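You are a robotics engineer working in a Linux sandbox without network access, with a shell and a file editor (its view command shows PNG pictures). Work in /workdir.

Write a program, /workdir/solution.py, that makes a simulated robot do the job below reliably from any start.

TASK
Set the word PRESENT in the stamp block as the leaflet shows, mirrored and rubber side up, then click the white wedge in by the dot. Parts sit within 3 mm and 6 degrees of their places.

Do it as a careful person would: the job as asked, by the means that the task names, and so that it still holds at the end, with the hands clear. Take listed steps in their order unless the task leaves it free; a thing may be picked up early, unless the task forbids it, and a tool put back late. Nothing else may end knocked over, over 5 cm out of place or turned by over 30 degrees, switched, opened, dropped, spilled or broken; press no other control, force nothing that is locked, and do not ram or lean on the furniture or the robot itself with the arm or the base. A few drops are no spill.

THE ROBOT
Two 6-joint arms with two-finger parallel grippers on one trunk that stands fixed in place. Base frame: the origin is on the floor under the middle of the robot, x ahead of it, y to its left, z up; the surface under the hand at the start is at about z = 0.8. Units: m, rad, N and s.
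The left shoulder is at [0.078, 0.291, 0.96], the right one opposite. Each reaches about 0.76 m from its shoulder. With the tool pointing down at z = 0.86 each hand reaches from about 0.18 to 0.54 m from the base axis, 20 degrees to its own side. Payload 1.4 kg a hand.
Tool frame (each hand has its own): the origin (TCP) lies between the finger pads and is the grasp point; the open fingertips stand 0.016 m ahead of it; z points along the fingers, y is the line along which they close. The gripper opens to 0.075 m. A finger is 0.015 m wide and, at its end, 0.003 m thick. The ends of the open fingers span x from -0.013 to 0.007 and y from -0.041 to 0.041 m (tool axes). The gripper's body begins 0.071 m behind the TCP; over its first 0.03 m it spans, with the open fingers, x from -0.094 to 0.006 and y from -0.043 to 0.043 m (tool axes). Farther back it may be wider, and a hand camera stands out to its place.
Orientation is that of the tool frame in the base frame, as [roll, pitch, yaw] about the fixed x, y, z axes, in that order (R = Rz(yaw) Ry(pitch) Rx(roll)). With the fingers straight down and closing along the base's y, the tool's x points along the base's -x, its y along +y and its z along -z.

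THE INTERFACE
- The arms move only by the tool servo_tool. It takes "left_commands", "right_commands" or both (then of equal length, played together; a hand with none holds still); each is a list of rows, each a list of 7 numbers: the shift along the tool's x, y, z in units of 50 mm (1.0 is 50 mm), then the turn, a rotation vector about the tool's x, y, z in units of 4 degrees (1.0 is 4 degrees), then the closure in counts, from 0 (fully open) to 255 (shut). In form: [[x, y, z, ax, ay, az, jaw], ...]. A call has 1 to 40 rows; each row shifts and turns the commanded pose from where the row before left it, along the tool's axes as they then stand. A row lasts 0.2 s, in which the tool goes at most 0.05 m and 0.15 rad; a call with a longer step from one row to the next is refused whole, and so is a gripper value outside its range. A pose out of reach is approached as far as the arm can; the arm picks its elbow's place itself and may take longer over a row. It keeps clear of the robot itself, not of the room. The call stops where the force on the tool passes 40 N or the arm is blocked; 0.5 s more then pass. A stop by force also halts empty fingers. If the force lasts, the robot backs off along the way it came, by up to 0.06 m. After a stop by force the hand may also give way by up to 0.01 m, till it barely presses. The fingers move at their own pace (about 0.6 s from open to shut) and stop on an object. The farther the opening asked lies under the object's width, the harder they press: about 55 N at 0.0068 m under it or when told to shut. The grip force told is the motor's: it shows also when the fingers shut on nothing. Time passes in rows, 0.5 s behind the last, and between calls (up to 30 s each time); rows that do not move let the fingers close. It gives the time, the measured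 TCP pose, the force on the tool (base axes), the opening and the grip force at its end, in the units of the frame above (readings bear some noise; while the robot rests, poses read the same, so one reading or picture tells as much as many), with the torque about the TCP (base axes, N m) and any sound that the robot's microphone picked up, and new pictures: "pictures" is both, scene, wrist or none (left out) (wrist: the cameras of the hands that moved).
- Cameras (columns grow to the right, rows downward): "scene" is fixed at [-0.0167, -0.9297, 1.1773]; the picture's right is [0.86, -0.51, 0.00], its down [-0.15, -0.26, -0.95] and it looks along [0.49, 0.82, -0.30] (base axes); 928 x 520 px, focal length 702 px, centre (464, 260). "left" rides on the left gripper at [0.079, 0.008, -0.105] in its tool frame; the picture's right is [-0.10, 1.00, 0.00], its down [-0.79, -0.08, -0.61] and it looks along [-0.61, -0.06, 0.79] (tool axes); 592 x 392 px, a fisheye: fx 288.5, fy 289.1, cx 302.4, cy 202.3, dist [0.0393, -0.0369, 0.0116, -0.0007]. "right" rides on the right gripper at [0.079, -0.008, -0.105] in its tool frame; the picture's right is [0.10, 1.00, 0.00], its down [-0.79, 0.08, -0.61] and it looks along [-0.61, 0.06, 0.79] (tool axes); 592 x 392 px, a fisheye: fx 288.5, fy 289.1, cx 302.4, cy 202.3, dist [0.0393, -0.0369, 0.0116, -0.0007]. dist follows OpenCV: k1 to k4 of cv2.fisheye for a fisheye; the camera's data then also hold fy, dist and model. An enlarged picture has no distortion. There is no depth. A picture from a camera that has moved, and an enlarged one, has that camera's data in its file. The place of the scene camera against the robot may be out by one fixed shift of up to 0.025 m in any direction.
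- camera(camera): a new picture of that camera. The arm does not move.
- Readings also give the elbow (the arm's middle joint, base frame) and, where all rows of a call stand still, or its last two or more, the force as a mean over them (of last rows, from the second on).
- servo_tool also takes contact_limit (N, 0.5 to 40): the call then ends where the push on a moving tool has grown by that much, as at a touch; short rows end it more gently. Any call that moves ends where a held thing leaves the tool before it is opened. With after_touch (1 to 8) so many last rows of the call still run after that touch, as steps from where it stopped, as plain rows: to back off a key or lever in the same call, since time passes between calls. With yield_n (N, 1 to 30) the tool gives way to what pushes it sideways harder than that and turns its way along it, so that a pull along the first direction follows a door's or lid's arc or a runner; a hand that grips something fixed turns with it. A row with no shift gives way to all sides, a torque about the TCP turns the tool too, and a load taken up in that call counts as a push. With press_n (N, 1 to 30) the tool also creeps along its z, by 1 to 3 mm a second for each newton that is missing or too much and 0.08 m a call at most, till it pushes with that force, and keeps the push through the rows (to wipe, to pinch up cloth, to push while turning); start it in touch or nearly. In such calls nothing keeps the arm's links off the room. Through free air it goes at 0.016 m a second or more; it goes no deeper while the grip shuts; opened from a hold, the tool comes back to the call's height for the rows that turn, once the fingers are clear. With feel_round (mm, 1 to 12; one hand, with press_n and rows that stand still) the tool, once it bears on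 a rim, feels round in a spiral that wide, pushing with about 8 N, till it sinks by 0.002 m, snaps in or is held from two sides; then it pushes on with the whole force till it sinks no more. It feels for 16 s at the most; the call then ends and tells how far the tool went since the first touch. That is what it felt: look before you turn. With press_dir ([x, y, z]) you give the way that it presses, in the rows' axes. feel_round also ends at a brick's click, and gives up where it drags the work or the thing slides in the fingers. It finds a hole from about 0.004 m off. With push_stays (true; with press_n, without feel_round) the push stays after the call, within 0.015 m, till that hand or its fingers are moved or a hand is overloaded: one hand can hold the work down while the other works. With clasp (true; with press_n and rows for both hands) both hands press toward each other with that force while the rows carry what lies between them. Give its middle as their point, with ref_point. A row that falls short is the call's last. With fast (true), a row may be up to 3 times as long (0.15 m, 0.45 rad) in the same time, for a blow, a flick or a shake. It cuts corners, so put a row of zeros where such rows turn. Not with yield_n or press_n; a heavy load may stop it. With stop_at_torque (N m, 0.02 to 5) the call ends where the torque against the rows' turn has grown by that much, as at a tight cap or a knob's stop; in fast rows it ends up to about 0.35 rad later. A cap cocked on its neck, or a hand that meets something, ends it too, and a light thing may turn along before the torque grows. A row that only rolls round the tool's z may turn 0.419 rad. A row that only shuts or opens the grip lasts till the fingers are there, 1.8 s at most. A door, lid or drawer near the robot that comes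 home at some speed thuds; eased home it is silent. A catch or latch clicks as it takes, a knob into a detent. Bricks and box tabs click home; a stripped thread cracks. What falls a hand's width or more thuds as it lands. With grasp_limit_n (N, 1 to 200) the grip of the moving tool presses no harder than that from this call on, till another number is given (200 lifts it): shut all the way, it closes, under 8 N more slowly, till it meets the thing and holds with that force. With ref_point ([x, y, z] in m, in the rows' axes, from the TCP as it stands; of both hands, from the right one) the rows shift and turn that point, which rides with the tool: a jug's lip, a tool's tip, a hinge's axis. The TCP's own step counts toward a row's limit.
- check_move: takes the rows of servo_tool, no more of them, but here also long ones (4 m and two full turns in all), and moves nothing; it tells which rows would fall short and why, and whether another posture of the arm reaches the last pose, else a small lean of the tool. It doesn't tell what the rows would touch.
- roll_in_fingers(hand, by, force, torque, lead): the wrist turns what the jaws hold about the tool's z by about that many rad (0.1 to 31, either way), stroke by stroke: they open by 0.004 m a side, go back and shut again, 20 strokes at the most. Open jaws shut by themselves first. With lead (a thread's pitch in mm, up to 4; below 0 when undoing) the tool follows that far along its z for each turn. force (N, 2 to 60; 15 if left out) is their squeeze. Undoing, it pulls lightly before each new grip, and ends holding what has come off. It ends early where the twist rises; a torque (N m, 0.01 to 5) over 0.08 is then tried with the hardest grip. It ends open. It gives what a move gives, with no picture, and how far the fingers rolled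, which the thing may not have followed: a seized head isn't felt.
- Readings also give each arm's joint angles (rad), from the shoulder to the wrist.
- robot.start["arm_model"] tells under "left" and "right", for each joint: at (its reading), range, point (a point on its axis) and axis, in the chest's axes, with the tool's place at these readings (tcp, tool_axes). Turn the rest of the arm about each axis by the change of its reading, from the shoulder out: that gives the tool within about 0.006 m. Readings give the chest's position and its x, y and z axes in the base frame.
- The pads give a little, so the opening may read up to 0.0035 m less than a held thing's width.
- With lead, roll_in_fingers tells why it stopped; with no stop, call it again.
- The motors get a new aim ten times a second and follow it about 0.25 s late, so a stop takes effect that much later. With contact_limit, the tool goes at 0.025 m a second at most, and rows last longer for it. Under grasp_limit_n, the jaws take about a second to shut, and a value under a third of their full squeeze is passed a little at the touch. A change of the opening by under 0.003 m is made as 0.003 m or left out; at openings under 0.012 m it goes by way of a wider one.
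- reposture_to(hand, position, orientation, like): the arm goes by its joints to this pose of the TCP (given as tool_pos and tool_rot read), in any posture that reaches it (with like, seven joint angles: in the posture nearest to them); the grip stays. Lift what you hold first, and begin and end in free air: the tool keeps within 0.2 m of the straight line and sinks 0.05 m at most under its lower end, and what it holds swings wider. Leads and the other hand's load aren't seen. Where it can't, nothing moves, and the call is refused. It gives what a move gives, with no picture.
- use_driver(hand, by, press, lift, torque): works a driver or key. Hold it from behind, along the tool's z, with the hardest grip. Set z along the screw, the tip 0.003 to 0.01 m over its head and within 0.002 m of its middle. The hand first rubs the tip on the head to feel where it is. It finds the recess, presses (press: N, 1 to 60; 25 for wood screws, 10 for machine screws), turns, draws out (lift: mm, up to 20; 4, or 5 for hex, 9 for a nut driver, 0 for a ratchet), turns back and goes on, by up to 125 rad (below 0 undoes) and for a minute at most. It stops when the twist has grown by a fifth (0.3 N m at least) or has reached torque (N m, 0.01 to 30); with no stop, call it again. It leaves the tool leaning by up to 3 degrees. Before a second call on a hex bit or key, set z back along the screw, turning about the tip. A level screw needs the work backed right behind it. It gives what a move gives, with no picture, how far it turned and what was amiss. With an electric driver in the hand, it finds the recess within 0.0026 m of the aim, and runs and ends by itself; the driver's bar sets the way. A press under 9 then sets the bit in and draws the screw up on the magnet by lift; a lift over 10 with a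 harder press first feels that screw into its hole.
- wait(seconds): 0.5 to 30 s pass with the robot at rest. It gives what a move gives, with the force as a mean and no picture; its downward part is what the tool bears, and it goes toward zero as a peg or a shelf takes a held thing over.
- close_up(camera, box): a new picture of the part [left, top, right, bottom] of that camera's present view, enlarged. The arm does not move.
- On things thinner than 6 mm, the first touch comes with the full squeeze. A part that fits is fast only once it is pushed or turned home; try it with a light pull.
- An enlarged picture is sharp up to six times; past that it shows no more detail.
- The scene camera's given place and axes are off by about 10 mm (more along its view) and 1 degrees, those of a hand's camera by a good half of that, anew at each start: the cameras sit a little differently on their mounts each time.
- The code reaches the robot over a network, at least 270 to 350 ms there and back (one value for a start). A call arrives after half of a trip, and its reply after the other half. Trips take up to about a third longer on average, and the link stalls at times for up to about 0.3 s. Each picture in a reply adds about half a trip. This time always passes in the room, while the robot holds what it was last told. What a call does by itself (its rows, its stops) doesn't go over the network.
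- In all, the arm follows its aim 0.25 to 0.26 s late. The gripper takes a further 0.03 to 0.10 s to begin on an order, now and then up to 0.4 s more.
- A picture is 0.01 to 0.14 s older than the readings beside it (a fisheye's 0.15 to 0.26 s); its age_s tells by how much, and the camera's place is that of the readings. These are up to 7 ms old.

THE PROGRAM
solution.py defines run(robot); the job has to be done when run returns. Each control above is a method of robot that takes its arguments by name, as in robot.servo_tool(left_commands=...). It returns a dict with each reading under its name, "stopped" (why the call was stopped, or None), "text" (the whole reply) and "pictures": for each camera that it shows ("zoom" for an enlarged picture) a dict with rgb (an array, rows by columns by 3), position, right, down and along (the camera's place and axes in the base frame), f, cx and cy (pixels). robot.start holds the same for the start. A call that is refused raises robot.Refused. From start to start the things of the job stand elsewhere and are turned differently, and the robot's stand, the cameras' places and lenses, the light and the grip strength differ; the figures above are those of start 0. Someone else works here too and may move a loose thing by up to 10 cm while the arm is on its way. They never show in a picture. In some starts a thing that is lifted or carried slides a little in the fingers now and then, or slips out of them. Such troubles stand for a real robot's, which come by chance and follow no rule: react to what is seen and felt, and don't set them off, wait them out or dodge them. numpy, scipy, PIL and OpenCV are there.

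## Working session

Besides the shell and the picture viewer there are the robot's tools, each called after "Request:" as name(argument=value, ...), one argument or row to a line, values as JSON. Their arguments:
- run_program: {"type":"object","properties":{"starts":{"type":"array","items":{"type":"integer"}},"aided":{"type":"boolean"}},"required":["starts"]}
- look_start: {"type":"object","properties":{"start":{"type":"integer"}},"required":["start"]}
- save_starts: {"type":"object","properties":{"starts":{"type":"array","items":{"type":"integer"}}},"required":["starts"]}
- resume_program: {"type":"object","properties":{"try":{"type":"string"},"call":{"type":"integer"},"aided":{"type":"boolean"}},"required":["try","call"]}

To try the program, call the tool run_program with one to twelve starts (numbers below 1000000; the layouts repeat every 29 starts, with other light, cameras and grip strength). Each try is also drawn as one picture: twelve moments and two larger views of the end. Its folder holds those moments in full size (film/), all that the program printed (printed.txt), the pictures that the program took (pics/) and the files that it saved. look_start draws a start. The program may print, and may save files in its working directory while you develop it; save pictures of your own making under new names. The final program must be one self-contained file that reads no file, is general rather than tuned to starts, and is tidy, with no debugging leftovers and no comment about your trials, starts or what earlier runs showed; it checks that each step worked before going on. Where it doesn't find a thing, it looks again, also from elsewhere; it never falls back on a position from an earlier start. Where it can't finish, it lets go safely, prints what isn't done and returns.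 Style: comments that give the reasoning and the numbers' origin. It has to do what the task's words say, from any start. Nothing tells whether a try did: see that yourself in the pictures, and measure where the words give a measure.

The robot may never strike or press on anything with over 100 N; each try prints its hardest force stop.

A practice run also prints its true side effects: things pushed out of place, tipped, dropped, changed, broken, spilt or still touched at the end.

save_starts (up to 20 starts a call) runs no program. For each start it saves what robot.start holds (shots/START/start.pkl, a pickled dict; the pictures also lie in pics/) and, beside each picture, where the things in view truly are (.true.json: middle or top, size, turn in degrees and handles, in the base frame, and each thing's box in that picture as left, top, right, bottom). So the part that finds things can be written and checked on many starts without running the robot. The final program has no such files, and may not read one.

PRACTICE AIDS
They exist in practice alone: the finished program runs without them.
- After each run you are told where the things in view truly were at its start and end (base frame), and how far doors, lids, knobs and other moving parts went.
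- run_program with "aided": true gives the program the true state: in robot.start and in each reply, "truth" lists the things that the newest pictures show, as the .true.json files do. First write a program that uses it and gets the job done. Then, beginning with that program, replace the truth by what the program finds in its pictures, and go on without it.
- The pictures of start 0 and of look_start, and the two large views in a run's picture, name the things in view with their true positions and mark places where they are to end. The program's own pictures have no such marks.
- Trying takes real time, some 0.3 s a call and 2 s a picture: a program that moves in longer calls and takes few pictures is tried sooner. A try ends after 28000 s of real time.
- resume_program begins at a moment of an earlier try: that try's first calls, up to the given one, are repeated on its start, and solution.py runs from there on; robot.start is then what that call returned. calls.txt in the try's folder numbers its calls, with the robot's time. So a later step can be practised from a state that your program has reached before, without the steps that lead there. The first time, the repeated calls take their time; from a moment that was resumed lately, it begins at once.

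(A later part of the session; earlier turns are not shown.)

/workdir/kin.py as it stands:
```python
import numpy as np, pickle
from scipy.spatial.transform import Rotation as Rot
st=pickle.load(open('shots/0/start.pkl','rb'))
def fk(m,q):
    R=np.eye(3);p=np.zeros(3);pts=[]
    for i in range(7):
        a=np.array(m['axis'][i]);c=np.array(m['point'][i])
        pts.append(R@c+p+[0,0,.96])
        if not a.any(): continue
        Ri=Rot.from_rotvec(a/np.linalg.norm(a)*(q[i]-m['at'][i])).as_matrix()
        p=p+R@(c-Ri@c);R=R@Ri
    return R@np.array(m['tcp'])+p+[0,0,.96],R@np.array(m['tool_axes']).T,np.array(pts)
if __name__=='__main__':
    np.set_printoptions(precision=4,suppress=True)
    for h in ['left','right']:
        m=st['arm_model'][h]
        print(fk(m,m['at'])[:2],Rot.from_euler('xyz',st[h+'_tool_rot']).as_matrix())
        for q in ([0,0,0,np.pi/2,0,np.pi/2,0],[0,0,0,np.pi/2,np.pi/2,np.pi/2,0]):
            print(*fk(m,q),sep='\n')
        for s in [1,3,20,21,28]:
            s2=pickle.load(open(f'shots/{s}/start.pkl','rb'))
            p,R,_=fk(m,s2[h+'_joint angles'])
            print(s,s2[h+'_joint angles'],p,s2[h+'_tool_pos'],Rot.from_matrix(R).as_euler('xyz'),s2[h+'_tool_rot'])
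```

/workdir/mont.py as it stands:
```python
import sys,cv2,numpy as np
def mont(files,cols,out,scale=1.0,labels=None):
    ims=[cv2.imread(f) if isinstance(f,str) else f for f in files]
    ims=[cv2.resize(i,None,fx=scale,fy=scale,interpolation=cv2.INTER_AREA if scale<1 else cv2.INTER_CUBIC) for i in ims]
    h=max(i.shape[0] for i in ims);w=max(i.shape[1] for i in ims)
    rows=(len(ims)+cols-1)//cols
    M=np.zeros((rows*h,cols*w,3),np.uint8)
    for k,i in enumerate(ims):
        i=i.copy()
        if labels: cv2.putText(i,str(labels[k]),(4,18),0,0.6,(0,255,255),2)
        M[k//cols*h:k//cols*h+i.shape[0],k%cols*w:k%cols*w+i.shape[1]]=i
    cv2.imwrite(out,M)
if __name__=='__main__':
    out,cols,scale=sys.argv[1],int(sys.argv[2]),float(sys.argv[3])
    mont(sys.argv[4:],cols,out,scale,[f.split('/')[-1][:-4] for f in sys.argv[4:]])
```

```bash
cd /workdir; cat > k2.py <<'E'
import numpy as np
from scipy.spatial.transform import Rotation as Rot
from kin import fk as fk0, st
np.set_printoptions(precision=3,suppress=True,linewidth=160)
def Rz(a): c,s=np.cos(a),np.sin(a); return np.array([[c,-s,0],[s,c,0],[0,0,1]])
def Ry(a): c,s=np.cos(a),np.sin(a); return np.array([[c,0,s],[0,1,0],[-s,0,c]])
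def Rx(a): c,s=np.cos(a),np.sin(a); return np.array([[1,0,0],[0,c,-s],[0,s,c]])
DOWN=np.diag([-1.,1,-1])
LO=np.array([-2.583,-1.536,.035,-1.536,.035,-2.059]);HI=np.array([3.019,2.059,3.054,1.536,3.107,2.059])
def ik(hand,p,R):
    # closed form; returns geometric joints [yaw, sh, el, wp, wy, roll]
    base=np.array([.06,.3 if hand=='left' else -.3,.96])
    w=p-R@np.array([.0441,0,.1658])-base   # point where wrist-yaw axis meets roll axis
    a=np.arctan2(w[1],w[0]); z=Rz(-a)@R[:,2]
    wy=np.arcsin(z[1]); pitch=np.arctan2(-z[2],z[0])
    r=np.hypot(w[0],w[1])-.02-.0745*np.cos(pitch); h=w[2]+.0745*np.sin(pitch)
    d=np.hypot(r,h); l1,l2=.264,np.hypot(.245,.06)
    c=(l1*l1+d*d-l2*l2)/(2*l1*d)
    if abs(c)>1: return None
    up=np.arctan2(h,r)+np.arccos(c); sh=np.pi/2-up
    e=np.array([r,h])-l1*np.array([np.cos(up),np.sin(up)])
    fp=-(np.arctan2(e[1],e[0])-np.arctan2(.06,.245))
    el=fp-sh+np.pi/2; wp=pitch-fp
    Rw=Rz(a)@Ry(pitch)@Rz(wy)@np.array([[0,0,1],[0,1,0],[-1,0,0]])
    M=Rw.T@R; roll=np.arctan2(M[1,0],M[0,0])
    return np.array([a,sh,el,wp,wy+np.pi/2,roll])
def margin(q): return -1 if q is None else min((q-LO).min(),(HI-q).min())
if __name__=='__main__':
    rng=np.random.default_rng(0)
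    for h in ['left','right']:
        for k in range(3):
            q=np.array([.3,.5,0,1.2,1.,1.57,0])+rng.uniform(-.4,.4,7)*[1,1,0,1,1,1,3]
            p,R,_=fk0(st['arm_model'][h],q)
            print(h,q[[0,1,3,4,5,6]],ik(h,p,R))
    print('closing along base x; yaw sign, tilt (+ = camera side down)')
    for bx,by in [(.455,.09),(.505,.09),(.505,.04),(.505,-.06),(.555,-.06),(.555,-.11),(.555,0.0),(.555,.09)]:
      for dy in (.06,-.06):
        for h in ['left','right']:
            s=''
            for yaw in (90,-90):
                ok=[t for t in range(-60,50,5) if margin(ik(h,np.array([bx,by+dy,.845]),Rz(np.radians(yaw))@Ry(-np.radians(t))@DOWN))>.08 and ik(h,np.array([bx,by+dy,.845]),Rz(np.radians(yaw))@Ry(-np.radians(t))@DOWN)[2]>.25]
                s+=f' yaw{yaw}: {(min(ok),max(ok)) if ok else None}'
            yaw=0
            ok=[t for t in range(-60,50,5) if margin(ik(h,np.array([bx,by+dy,.845]),Rz(np.radians(yaw))@Ry(-np.radians(t))@DOWN))>.08 and ik(h,np.array([bx,by+dy,.845]),Rz(np.radians(yaw))@Ry(-np.radians(t))@DOWN)[2]>.25]
            s+=f' yaw{yaw}: {(min(ok),max(ok)) if ok else None}'
            print(bx,round(by+dy,2),h,s)
E
python3 k2.py
```

```text
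left [0.41  0.316 0.813 1.251 1.9   0.256] [-0.409  0.316  0.812  1.251  1.9   -0.256]
left [ 0.484  0.535  1.453  0.602  1.856 -1.119] [-0.483  0.535  1.453  0.602  1.856  1.12 ]
left [ 0.484  0.241  1.233  0.84   1.508 -1.132] [-0.484  0.24   1.234  0.84   1.508  1.132]
right [-0.001  0.636  1.292  0.907  1.968  1.154] [-0.001  0.637  1.292  0.907  1.174  1.153]
right [0.448 0.62  1.111 0.708 1.747 0.061] [0.448 0.621 1.11  0.709 1.395 0.061]
right [ 0.148  0.489  1.547  0.886  1.627 -0.428] [ 0.148  0.489  1.547  0.886  1.514 -0.428]
closing along base x; yaw sign, tilt (+ = camera side down)
0.455 0.15 left  yaw90: (-60, 15) yaw-90: (-25, 45) yaw0: (-10, 45)
0.455 0.15 right  yaw90: (35, 45) yaw-90: None yaw0: (40, 45)
0.455 0.03 left  yaw90: (-40, -35) yaw-90: (0, 45) yaw0: (0, 45)
0.455 0.03 right  yaw90: (10, 45) yaw-90: None yaw0: (10, 45)
0.505 0.15 left  yaw90: (-60, 20) yaw-90: (-15, 45) yaw0: (0, 45)
0.505 0.15 right  yaw90: None yaw-90: None yaw0: None
0.505 0.03 left  yaw90: (-55, -15) yaw-90: (15, 45) yaw0: (15, 45)
0.505 0.03 right  yaw90: (25, 45) yaw-90: None yaw0: (25, 45)
0.505 0.1 left  yaw90: (-60, 10) yaw-90: (0, 45) yaw0: (5, 45)
0.505 0.1 right  yaw90: (40, 45) yaw-90: None yaw0: (35, 45)
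0.505 -0.02 left  yaw90: None yaw-90: (25, 45) yaw0: (20, 45)
0.505 -0.02 right  yaw90: (15, 45) yaw-90: (-45, -25) yaw0: (15, 45)
0.505 0.0 left  yaw90: None yaw-90: (20, 45) yaw0: (20, 45)
0.505 0.0 right  yaw90: (20, 45) yaw-90: None yaw0: (20, 45)
0.505 -0.12 left  yaw90: None yaw-90: (45, 45) yaw0: (40, 45)
0.505 -0.12 right  yaw90: (-5, 45) yaw-90: (-60, 15) yaw0: (5, 45)
0.555 0.0 left  yaw90: (-40, -25) yaw-90: (40, 45) yaw0: (30, 45)
0.555 0.0 right  yaw90: (40, 45) yaw-90: (-40, -25) yaw0: (30, 45)
0.555 -0.12 left  yaw90: None yaw-90: None yaw0: None
0.555 -0.12 right  yaw90: (20, 45) yaw-90: (-60, 0) yaw0: (15, 45)
0.555 -0.05 left  yaw90: None yaw-90: None yaw0: (35, 45)
0.555 -0.05 right  yaw90: (30, 45) yaw-90: (-60, -10) yaw0: (20, 45)
0.555 -0.17 left  yaw90: None yaw-90: None yaw0: None
0.555 -0.17 right  yaw90: (10, 45) yaw-90: (-60, 10) yaw0: (10, 45)
0.555 0.06 left  yaw90: (-60, -10) yaw-90: (30, 45) yaw0: (20, 45)
0.555 0.06 right  yaw90: None yaw-90: None yaw0: (40, 45)
0.555 -0.06 left  yaw90: None yaw-90: None yaw0: (40, 45)
0.555 -0.06 right  yaw90: (30, 45) yaw-90: (-60, -10) yaw0: (20, 45)
0.555 0.15 left  yaw90: (-60, 5) yaw-90: (10, 45) yaw0: (10, 45)
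0.555 0.15 right  yaw90: None yaw-90: None yaw0: None
0.555 0.03 left  yaw90: (-60, -15) yaw-90: (35, 45) yaw0: (25, 45)
0.555 0.03 right  yaw90: (45, 45) yaw-90: None yaw0: (35, 45)
```

```bash
cd /workdir; cat > dev.py <<'E'
import numpy as np, cv2, pickle, time, os
from scipy.spatial.transform import Rotation as Rot
np.set_printoptions(precision=4,suppress=True,linewidth=170)
def Rz(a): c,s=np.cos(a),np.sin(a); return np.array([[c,-s,0],[s,c,0],[0,0,1]])
def Ry(a): c,s=np.cos(a),np.sin(a); return np.array([[c,0,s],[0,1,0],[-s,0,c]])
def Rx(a): c,s=np.cos(a),np.sin(a); return np.array([[1,0,0],[0,c,-s],[0,s,c]])
DOWN=np.diag([-1.,1,-1])
rad=np.radians
def ori(yaw,tilt): return Rz(rad(yaw))@Ry(-rad(tilt))@DOWN
def pose(r,h): return np.array(r[h+'_tool_pos']),Rot.from_euler('xyz',r[h+'_tool_rot']).as_matrix()
class Arm:
    def __init__(s,robot,h):
        s.robot,s.h=robot,h; s.p,s.R=pose(robot.start,h); s.jaw=0; s.r=robot.start
    def rows(s,p,R,step=.04,astep=.13,hold=0):
        rv=Rot.from_matrix(s.R.T@R).as_rotvec()
        n=max(1,int(np.ceil(max(np.linalg.norm(p-s.p)/step,np.linalg.norm(rv)/astep))))
        rows=[];Rc=s.R
        for i in range(n):
            rows.append([*(Rc.T@(p-s.p)/n/.05),*(np.degrees(rv/n)/4),s.jaw]); Rc=Rc@Rot.from_rotvec(rv/n).as_matrix()
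        s.p,s.R=np.array(p),R
        return [[float(v) for v in r] for r in rows+[[0]*6+[s.jaw]]*hold]
    def go(s,p,R=None,step=.04,hold=0,astep=.13,**kw):
        R=s.R if R is None else R
        t=time.time()
        r=s.robot.servo_tool(**{s.h+'_commands':s.rows(np.array(p,float),R,step,astep,hold)},**kw)
        s.r=r; q,Q=pose(r,s.h)
        print(s.h,'t',r['t'],'cmd',s.p,'err mm',np.round((q-s.p)*1e3,1),'deg',np.round(np.degrees(Rot.from_matrix(Q@s.R.T).as_rotvec()),1),'F',r[s.h+'_force'],'open',r[s.h+'_opening'],r['stopped'],'real %.1f'%(time.time()-t))
        return r
E
cat > solution.py <<'E'
import sys,os
print(os.getcwd(), os.cpu_count())
sys.path.insert(0,'/workdir')
from dev import *
def run(robot):
    L=Arm(robot,'left'); Rr=Arm(robot,'right')
    log=[]
    def shot(h,boxes=()):
        t=time.time()
        r=robot.camera(camera=h); log.append(r)
        for b in boxes:
            log.append(robot.close_up(camera=h,box=b))
        print('pics',time.time()-t)
    r=L.go([.40,.10,.98],ori(0,0)); print(r['text'])
    L.go(L.p,hold=3)
    L.go(L.p,hold=3)
    shot('left')
    L.go([.45,.08,.93],ori(45,-15))
    L.go([.50,.09,.90],ori(90,-35))
    shot('left',[[150,50,450,350]])
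    for k in range(4): L.go(L.p+[.001,0,0])
    for k in range(4): L.go(L.p+[0,.001,0])
    for k in range(4): L.go(L.p+[0,0,.001])
    L.go([.50,.08,.875],ori(90,-35))
    shot('left',[[200,0,400,200],[200,150,400,350],[250,150,350,250]])
    L.jaw=180; L.go(L.p,hold=4)
    shot('left',[[200,100,400,300]])
    L.jaw=255; L.go(L.p,hold=4)
    shot('left',[[200,100,400,300]])
    L.jaw=0
    L.go([.45,.15,.95],ori(45,-15))
    L.go([.30,.25,1.0],ori(0,0))
    print(Rr.p)
    Rr.go([.28,-.2,1.03],ori(0,0))
    Rr.go([.45,-.12,.93],ori(-20,0))
    shot('right',[[200,100,400,300]])
    Rr.go([.49,-.11,.86],ori(-20,10))
    shot('right',[[200,100,400,300]])
    Rr.go([.50,-.12,.87],ori(-80,-30))
    shot('right',[[200,100,400,300]])
    pickle.dump(log,open('log.pkl','wb'))
E
```

```text
(no output)
```

Request:
run_program(
  starts=[9],
  aided=true,
)

```text
start 9: the program ran to its end; ended at 47 s after 43 calls; force stops 0; side effects: type leaflet is still touched; picture: runs/005_start9/film.png
truly, at the start (base frame, m): orange letter stamp middle [0.444, -0.11, 0.821], turned 64.0 degrees; blue letter stamp middle [0.535, -0.189, 0.821], turned 140.0 degrees; red letter stamp middle [0.428, -0.023, 0.821], turned 4.0 degrees; green letter stamp middle [0.4, -0.179, 0.821], turned 89.0 degrees; red letter stamp middle [0.565, 0.188, 0.821], turned -12.0 degrees; yellow letter stamp middle [0.413, 0.115, 0.821], turned -84.0 degrees; teal letter stamp middle [0.495, 0.173, 0.821], turned -24.0 degrees; locking wedge middle [0.512, -0.09, 0.816], turned 4.0 degrees; stamp leaflet middle [0.468, -0.485, 0.933], turned -88.0 degrees; purple letter stamp middle [0.415, 0.23, 0.821], turned -78.0 degrees; pink letter stamp middle [0.413, 0.04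, 0.821], turned -95.0 degrees; type board middle [0.475, 0.04, 0.808], turned -90.0 degrees; stamp block middle [0.505, 0.04, 0.821], turned -90.0 degrees; round brush middle [0.44, -0.735, 0.804], turned 95.0 degrees; gesso jar lid middle [0.638, 0.252, 0.807], turned -90.0 degrees; gesso jar middle [0.688, 0.172, 0.843], turned -90.0 degrees
truly, at the end (base frame, m): orange letter stamp middle [0.483, -0.155, 0.821], turned 60.0 degrees; blue letter stamp middle [0.535, -0.189, 0.821], turned 140.0 degrees; red letter stamp middle [0.428, -0.023, 0.821], turned 4.0 degrees; green letter stamp middle [0.4, -0.179, 0.821], turned 89.0 degrees; red letter stamp middle [0.565, 0.188, 0.821], turned -12.0 degrees; yellow letter stamp middle [0.413, 0.115, 0.821], turned -84.0 degrees; teal letter stamp middle [0.495, 0.173, 0.821], turned -24.0 degrees; locking wedge middle [0.512, -0.09, 0.816], turned 4.0 degrees; stamp block middle [0.505, 0.04, 0.821], turned -90.0 degrees; type board middle [0.475, 0.04, 0.808], turned -90.0 degrees; felt pen cap middle [0.666, -0.17, 0.806], turned -6.0 degrees; pink letter stamp middle [0.413, 0.04, 0.821], turned -95.0 degrees; felt pen middle [0.659, -0.223, 0.806], turned -6.0 degrees; bottom masking tape strip middle [0.759, -0.233, 0.81], its own corners [[0.747, -0.141, 0.81], [0.749, -0.325, 0.81], [0.772, -0.325, 0.81], [0.769, -0.141, 0.81]], 100% lying open; purple letter stamp middle [0.415, 0.23, 0.821], turned -78.0 degrees; gesso jar middle [0.688, 0.172, 0.843], turned -90.0 degrees
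left t 12.7 cmd [0.504 0.09  0.9  ] err mm [-82.2  -2.7  75.9] deg [ 28.2 -33.3 -82.2] F [-2.9, 2.2, -2.1] open 0.075 None real 1.1
left t 13.7 cmd [0.504 0.091 0.9  ] err mm [-82.1  -3.7  75.6] deg [ 28.2 -33.3 -82.2] F [-5.3, 2.2, -2.9] open 0.075 None real 1.0
left t 14.7 cmd [0.504 0.092 0.9  ] err mm [-80.   -6.4  75.7] deg [ 28.4 -33.6 -82.2] F [-3.7, 2.1, -4.7] open 0.075 None real 1.2
left t 15.8 cmd [0.504 0.093 0.9  ] err mm [-79.4  -6.5  75.3] deg [ 28.4 -33.6 -82.1] F [-4.3, 2.7, -3.6] open 0.075 None real 1.0
left t 17.0 cmd [0.504 0.094 0.9  ] err mm [-78.   -8.3  77.4] deg [ 28.6 -34.1 -81.9] F [2.1, -2.1, 1.3] open 0.075 None real 1.6
left t 18.1 cmd [0.504 0.094 0.901] err mm [-78.2  -6.9  75.3] deg [ 28.4 -33.7 -81.9] F [-6.4, 2.1, -3.4] open 0.075 None real 1.0
left t 19.2 cmd [0.504 0.094 0.902] err mm [-78.8  -8.   74.3] deg [ 28.5 -33.8 -82. ] F [-1.7, 1.4, -1.8] open 0.075 None real 0.9
left t 20.2 cmd [0.504 0.094 0.903] err mm [-78.8  -8.   73.4] deg [ 28.5 -33.8 -82. ] F [2.1, 0.0, -0.5] open 0.075 None real 1.2
left t 21.3 cmd [0.504 0.094 0.904] err mm [-79.7  -7.8  71.2] deg [ 28.4 -33.3 -82.1] F [2.3, -0.7, 0.2] open 0.075 None real 0.9
left t 22.3 cmd [0.5   0.08  0.875] err mm [-91.7  17.8  68.7] deg [ 26.2 -27.1 -83.9] F [2.0, -0.1, 0.8] open 0.075 None real 1.5
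pics 7.520076513290405
left t 26.6 cmd [0.5   0.08  0.875] err mm [-93.2  19.3  68.5] deg [ 26.2 -26.6 -84. ] F [1.8, -1.6, 0.1] open 0.0222 None real 2.4
pics 4.132493257522583
left t 29.6 cmd [0.5   0.08  0.875] err mm [-93.2  19.5  68.5] deg [ 26.2 -26.6 -84. ] F [2.4, 0.0, 0.5] open 0.0 None real 1.9
pics 3.8123936653137207
left t 32.9 cmd [0.45 0.15 0.95] err mm [-30.    3.3  93.8] deg [ 25.3 -26.1 -83.2] F [3.0, -1.8, 1.1] open 0.075 None real 3.4
left t 35.3 cmd [0.3  0.25 1.  ] err mm [169.3  57.9 132.3] deg [ 25.3 -25.9 -83.7] F [3.7, -1.3, 3.2] open 0.075 None real 3.7
[ 0.279  -0.4419  1.0282]
right t 37.7 cmd [ 0.28 -0.2   1.03] err mm [-1.9 -2.1 -1.1] deg [-0.3 -0.3  0.4] F [0.1, -0.3, -0.3] open 0.075 None real 2.8
right t 39.8 cmd [ 0.45 -0.12  0.93] err mm [ 0.9 -2.3  3.2] deg [-0.1 -0.7  0.3] F [-8.0, -3.8, -2.6] open 0.075 None real 3.1
pics 4.753520727157593
right t 42.4 cmd [ 0.49 -0.11  0.86] err mm [1.  1.2 7.6] deg [ 0.7 -0.2  0.3] F [5.0, 2.2, 1.2] open 0.075 None real 2.3
pics 4.1368327140808105
right t 46.2 cmd [ 0.5  -0.12  0.87] err mm [-0.9  4.8 -0.9] deg [-0.6 -0.2  1.4] F [5.1, 1.2, 1.4] open 0.075 None real 3.6
pics 5.352535963058472
```

```bash
cd /workdir; d=$(ls -d runs/* | tail -1); cat $d/printed.txt; ls $d $d/pics
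```

```text
/workdir/runs/005_start9 2
left t 1.5 cmd [0.4  0.1  0.98] err mm [17.2 -6.1 -3.6] deg [-2.7 -4.7 -0. ] F [-7.1, 4.5, -4.1] open 0.075 None real 1.2
t: 1.5
left_tool_pos: [0.4172, 0.0939, 0.9764]
left_tool_rot: [-3.095, 0.082, -3.14]
left_force: [-7.1, 4.5, -4.1]
left_torque: [-0.18, -0.33, -0.01]
left_opening: 0.075
left_grip_force: 0.1
left_joint angles: [0.473, 0.656, 0.0, 0.956, 1.435, 1.566, 0.473]
left_elbow: [0.221, 0.218, 1.1688]
right_tool_pos: [0.2791, -0.4419, 1.0282]
right_tool_rot: [-3.119, -0.005, 3.136]
right_force: [0.1, -0.5, -0.3]
right_torque: [0.03, 0.0, 0.0]
right_opening: 0.075
right_grip_force: 0.1
right_joint angles: [-0.483, 0.112, 0.0, 1.517, 1.506, 1.593, -0.478]
right_elbow: [0.104, -0.3229, 1.222]
left joints allow a turn about the tool's z of: [0.0, -1.571]
chest position: [-0.0003, -0.0, 0.9601]
chest axes: [[1.0, 0.0, 0.0], [0.0, 1.0, 0.0], [0.0, 0.0, 1.0]]
left t 3.2 cmd [0.4  0.1  0.98] err mm [17.5 -6.3 -3.2] deg [-2.8 -4.8 -0. ] F [-6.5, 3.7, -4.3] open 0.075 None real 1.3
left t 4.8 cmd [0.4  0.1  0.98] err mm [17.6 -6.5 -3.1] deg [-2.8 -4.8 -0. ] F [-6.9, 3.2, -3.9] open 0.075 None real 1.5
pics 2.143512725830078
left t 6.4 cmd [0.45 0.08 0.93] err mm [-32.5  13.4  46.9] deg [  5.1 -19.9 -44.2] F [-4.9, 2.8, -4.4] open 0.075 None real 1.1
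left t 7.5 cmd [0.5  0.09 0.9 ] err mm [-79.5   0.   76.3] deg [ 28.2 -33.1 -82.5] F [-5.0, 2.0, -3.4] open 0.075 None real 0.8
pics 4.3043272495269775
left t 9.5 cmd [0.501 0.09  0.9  ] err mm [-80.5  -0.3  76.1] deg [ 28.2 -33.  -82.4] F [-5.4, 2.2, -3.2] open 0.075 None real 0.9
left t 10.6 cmd [0.502 0.09  0.9  ] err mm [-82.1  -1.   76.1] deg [ 28.2 -33.1 -82.5] F [-4.5, 2.5, -3.0] open 0.075 None real 0.8
left t 11.6 cmd [0.503 0.09  0.9  ] err mm [-80.9  -1.8  76. ] deg [ 28.3 -33.2 -82.3] F [-6.1, 2.5, -4.0] open 0.075 None real 1.8
left t 12.7 cmd [0.504 0.09  0.9  ] err mm [-82.2  -2.7  75.9] deg [ 28.2 -33.3 -82.2] F [-2.9, 2.2, -2.1] open 0.075 None real 1.1
left t 13.7 cmd [0.504 0.091 0.9  ] err mm [-82.1  -3.7  75.6] deg [ 28.2 -33.3 -82.2] F [-5.3, 2.2, -2.9] open 0.075 None real 1.0
left t 14.7 cmd [0.504 0.092 0.9  ] err mm [-80.   -6.4  75.7] deg [ 28.4 -33.6 -82.2] F [-3.7, 2.1, -4.7] open 0.075 None real 1.2
left t 15.8 cmd [0.504 0.093 0.9  ] err mm [-79.4  -6.5  75.3] deg [ 28.4 -33.6 -82.1] F [-4.3, 2.7, -3.6] open 0.075 None real 1.0
left t 17.0 cmd [0.504 0.094 0.9  ] err mm [-78.   -8.3  77.4] deg [ 28.6 -34.1 -81.9] F [2.1, -2.1, 1.3] open 0.075 None real 1.6
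left t 18.1 cmd [0.504 0.094 0.901] err mm [-78.2  -6.9  75.3] deg [ 28.4 -33.7 -81.9] F [-6.4, 2.1, -3.4] open 0.075 None real 1.0
left t 19.2 cmd [0.504 0.094 0.902] err mm [-78.8  -8.   74.3] deg [ 28.5 -33.8 -82. ] F [-1.7, 1.4, -1.8] open 0.075 None real 0.9
left t 20.2 cmd [0.504 0.094 0.903] err mm [-78.8  -8.   73.4] deg [ 28.5 -33.8 -82. ] F [2.1, 0.0, -0.5] open 0.075 None real 1.2
left t 21.3 cmd [0.504 0.094 0.904] err mm [-79.7  -7.8  71.2] deg [ 28.4 -33.3 -82.1] F [2.3, -0.7, 0.2] open 0.075 None real 0.9
left t 22.3 cmd [0.5   0.08  0.875] err mm [-91.7  17.8  68.7] deg [ 26.2 -27.1 -83.9] F [2.0, -0.1, 0.8] open 0.075 None real 1.5
pics 7.520076513290405
left t 26.6 cmd [0.5   0.08  0.875] err mm [-93.2  19.3  68.5] deg [ 26.2 -26.6 -84. ] F [1.8, -1.6, 0.1] open 0.0222 None real 2.4
pics 4.132493257522583
left t 29.6 cmd [0.5   0.08  0.875] err mm [-93.2  19.5  68.5] deg [ 26.2 -26.6 -84. ] F [2.4, 0.0, 0.5] open 0.0 None real 1.9
pics 3.8123936653137207
left t 32.9 cmd [0.45 0.15 0.95] err mm [-30.    3.3  93.8] deg [ 25.3 -26.1 -83.2] F [3.0, -1.8, 1.1] open 0.075 None real 3.4
left t 35.3 cmd [0.3  0.25 1.  ] err mm [169.3  57.9 132.3] deg [ 25.3 -25.9 -83.7] F [3.7, -1.3, 3.2] open 0.075 None real 3.7
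[ 0.279  -0.4419  1.0282]
right t 37.7 cmd [ 0.28 -0.2   1.03] err mm [-1.9 -2.1 -1.1] deg [-0.3 -0.3  0.4] F [0.1, -0.3, -0.3] open 0.075 None real 2.8
right t 39.8 cmd [ 0.45 -0.12  0.93] err mm [ 0.9 -2.3  3.2] deg [-0.1 -0.7  0.3] F [-8.0, -3.8, -2.6] open 0.075 None real 3.1
pics 4.753520727157593
right t 42.4 cmd [ 0.49 -0.11  0.86] err mm [1.  1.2 7.6] deg [ 0.7 -0.2  0.3] F [5.0, 2.2, 1.2] open 0.075 None real 2.3
pics 4.1368327140808105
right t 46.2 cmd [ 0.5  -0.12  0.87] err mm [-0.9  4.8 -0.9] deg [-0.6 -0.2  1.4] F [5.1, 1.2, 1.4] open 0.075 None real 3.6
pics 5.352535963058472
runs/005_start9:
calls.txt
film
film.png
log.pkl
pics
printed.txt
solution.py

runs/005_start9/pics:
000_left.json
000_left.png
000_right.json
000_right.png
000_scene.json
000_scene.png
004_left.json
004_left.png
008_left.json
008_left.png
009_zoom.json
009_zoom.png
026_left.json
026_left.png
027_zoom.json
027_zoom.png
028_zoom.json
028_zoom.png
029_zoom.json
029_zoom.png
032_left.json
032_left.png
033_zoom.json
033_zoom.png
035_left.json
035_left.png
036_zoom.json
036_zoom.png
043_right.json
043_right.png
044_zoom.json
044_zoom.png
046_right.json
046_right.png
047_zoom.json
047_zoom.png
050_right.json
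050_right.png
051_zoom.json
051_zoom.png
```

View /workdir/runs/005_start9/film.png

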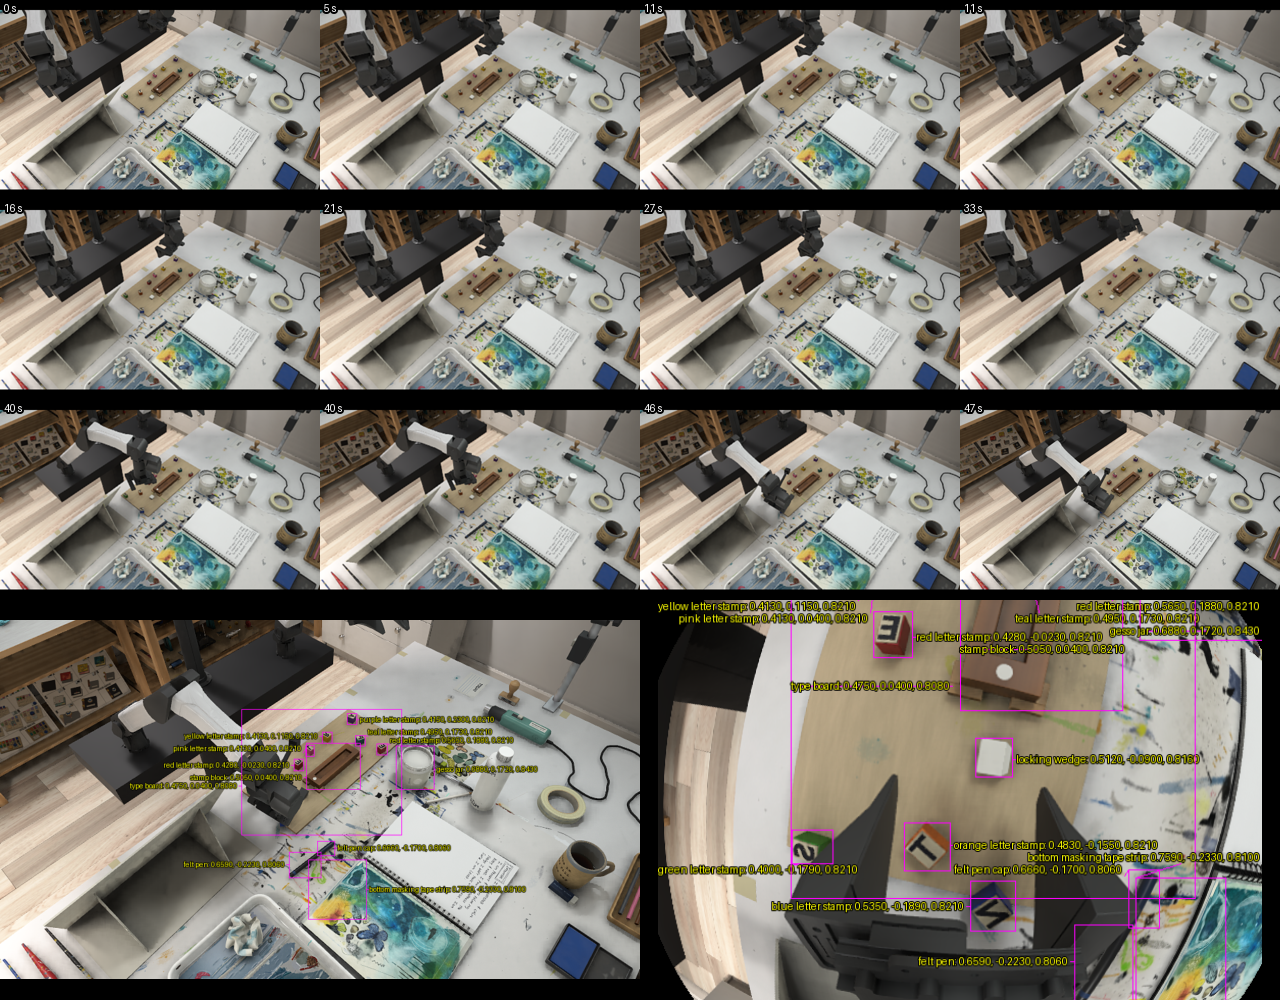

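```bash
cd /workdir/runs/005_start9; cat calls.txt | head -12; python3 ../../mont.py ../../m1.png 3 1 pics/026_left.png pics/035_left.png pics/043_right.png pics/044_zoom.png pics/047_zoom.png pics/051_zoom.png pics/046_right.png pics/050_right.png pics/032_left.png
```

```text
1 1.5 s servo_tool
2 3.2 s servo_tool
3 4.8 s servo_tool
4 5.2 s camera
5 6.4 s servo_tool
6 7.5 s servo_tool
7 7.8 s camera
8 8.3 s close_up
9 9.5 s servo_tool
10 10.6 s servo_tool
11 11.6 s servo_tool
12 12.7 s servo_tool
```

View /workdir/m1.png

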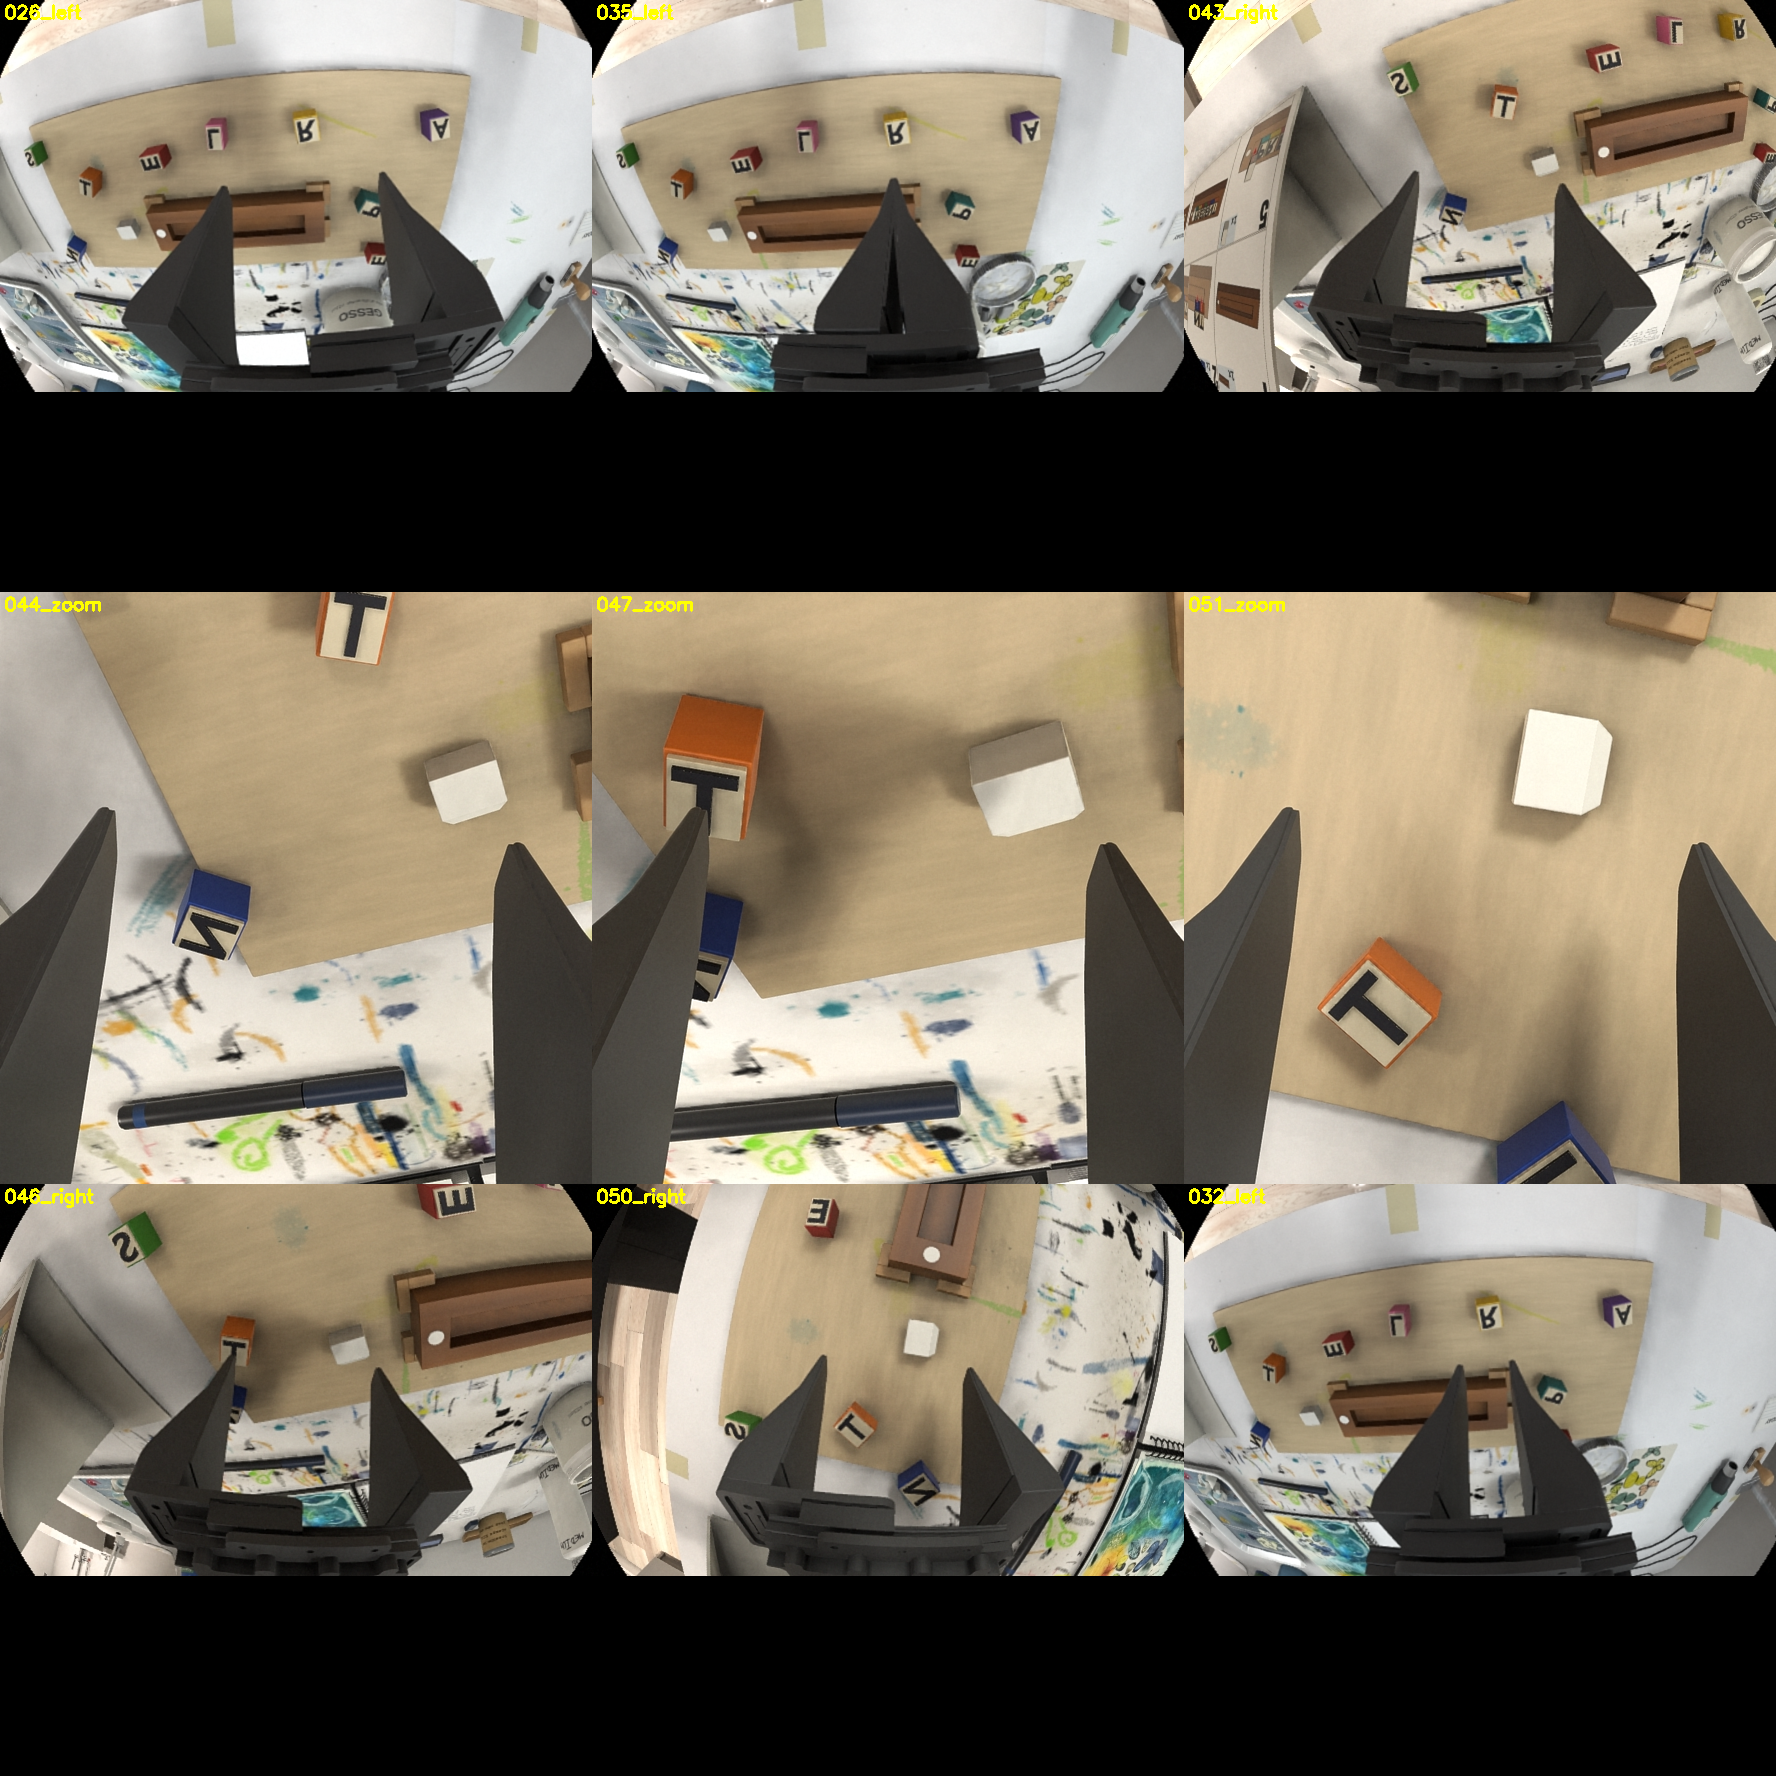

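```bash
cd /workdir
cat > solution.py <<'E'
import sys,os
sys.path.insert(0,'/workdir')
from dev import *
os.chdir('/workdir'); import k2; os.chdir(os.environ.get('PWD','.'))
E
sed -i "s#open('shots/0#open('/workdir/shots/0#" kin.py
cat > solution.py <<'E'
import sys,os
sys.path.insert(0,'/workdir')
from dev import *
import k2
def extra(r): return [l for l in r['text'].split('\n') if not l.startswith(('t:','left_','right_','chest'))]
def reach(robot):
    rng=np.random.default_rng(1)
    out=[]
    for h in ['left','right']:
        p0,R0=pose(robot.start,h)
        for k in range(110):
            while True:
                p=np.array([rng.uniform(.3,.62),rng.uniform(-.3,.3),rng.uniform(.84,.98)])
                R=ori(rng.uniform(-140,140),rng.uniform(-50,50))
                q=k2.ik(h,p,R)
                if q is not None and -.05<k2.margin(q)<.3: break
            rv=Rot.from_matrix(R0.T@R).as_rotvec()
            row=[*(R0.T@(p-p0)/.05),*(np.degrees(rv)/4),0]
            r=robot.check_move(**{h+'_commands':[[float(v) for v in row]]})
            out.append((h,p,R,q,r['text']))
            if k<6: print(h,p,q,r)
    pickle.dump(out,open('reach.pkl','wb'))
def geom(robot):
    A=Arm(robot,'right'); log=[]
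    cam=robot.start['pictures']['scene']
    A.go([.26,-.46,.98],ori(0,5))
    for yaw in (-33,-33+90,-33-60):
        A.go([.22,-.50,.96],ori(yaw,0)); print(extra(A.r))
        p,R=pose(A.r,'right')
        for off,hw in (([-.01,0,-.1],150),([0,0,-.02],60)):
            d=p+R@off-cam['position']; u=cam['cx']+cam['f']*(d@cam['right'])/(d@cam['along']); v=cam['cy']+cam['f']*(d@cam['down'])/(d@cam['along'])
            hw=int(hw*1.3)
            z=robot.close_up(camera='scene',box=[max(0,int(u-hw)),max(0,int(v-hw)),int(u+hw),min(520,int(v+hw))]); log.append((A.r,z))
    pickle.dump(log,open('log.pkl','wb'))
def servo(robot):
    A=Arm(robot,'right'); log=[]
    def go(*a,**k):
        r=A.go(*a,**k); print('   ',extra(r),r['right_joint angles']); return r
    def shot(boxes=()):
        log.append((A.r,robot.camera(camera='right')))
        for b in boxes: log.append((A.r,robot.close_up(camera='right',box=b)))
    go([.30,-.2,1.0],ori(0,10))
    go([.42,-.1,.93],ori(0,10))
    go([.48,-.08,.90],ori(-60,-10))
    go([.505,-.09,.88],ori(-90,-20))
    go(A.p,hold=2)
    shot([[200,20,400,220]])
    for ax in range(3):
        for sg in (1,-1):
            for k in range(5): go(A.p+sg*np.eye(3)[ax]*.001)
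    go([.505,-.11,.865],ori(-90,-20))
    shot([[200,20,400,220]])
    go([.505,-.07,.865],ori(-90,-20))
    shot([[200,20,400,220]])
    go([.505,-.15,.865],ori(-90,-10))
    shot([[200,20,400,220]])
    go([.45,-.06,.87],ori(10,20))
    shot([[200,100,400,300]])
    pickle.dump(log,open('log.pkl','wb'))
def run(robot):
    s=int(os.getcwd().split('start')[-1]); t=time.time(); print(time.ctime())
    {9:reach,0:geom,17:servo}[s](robot)
    print(time.ctime())
E
```

```text
(no output)
```

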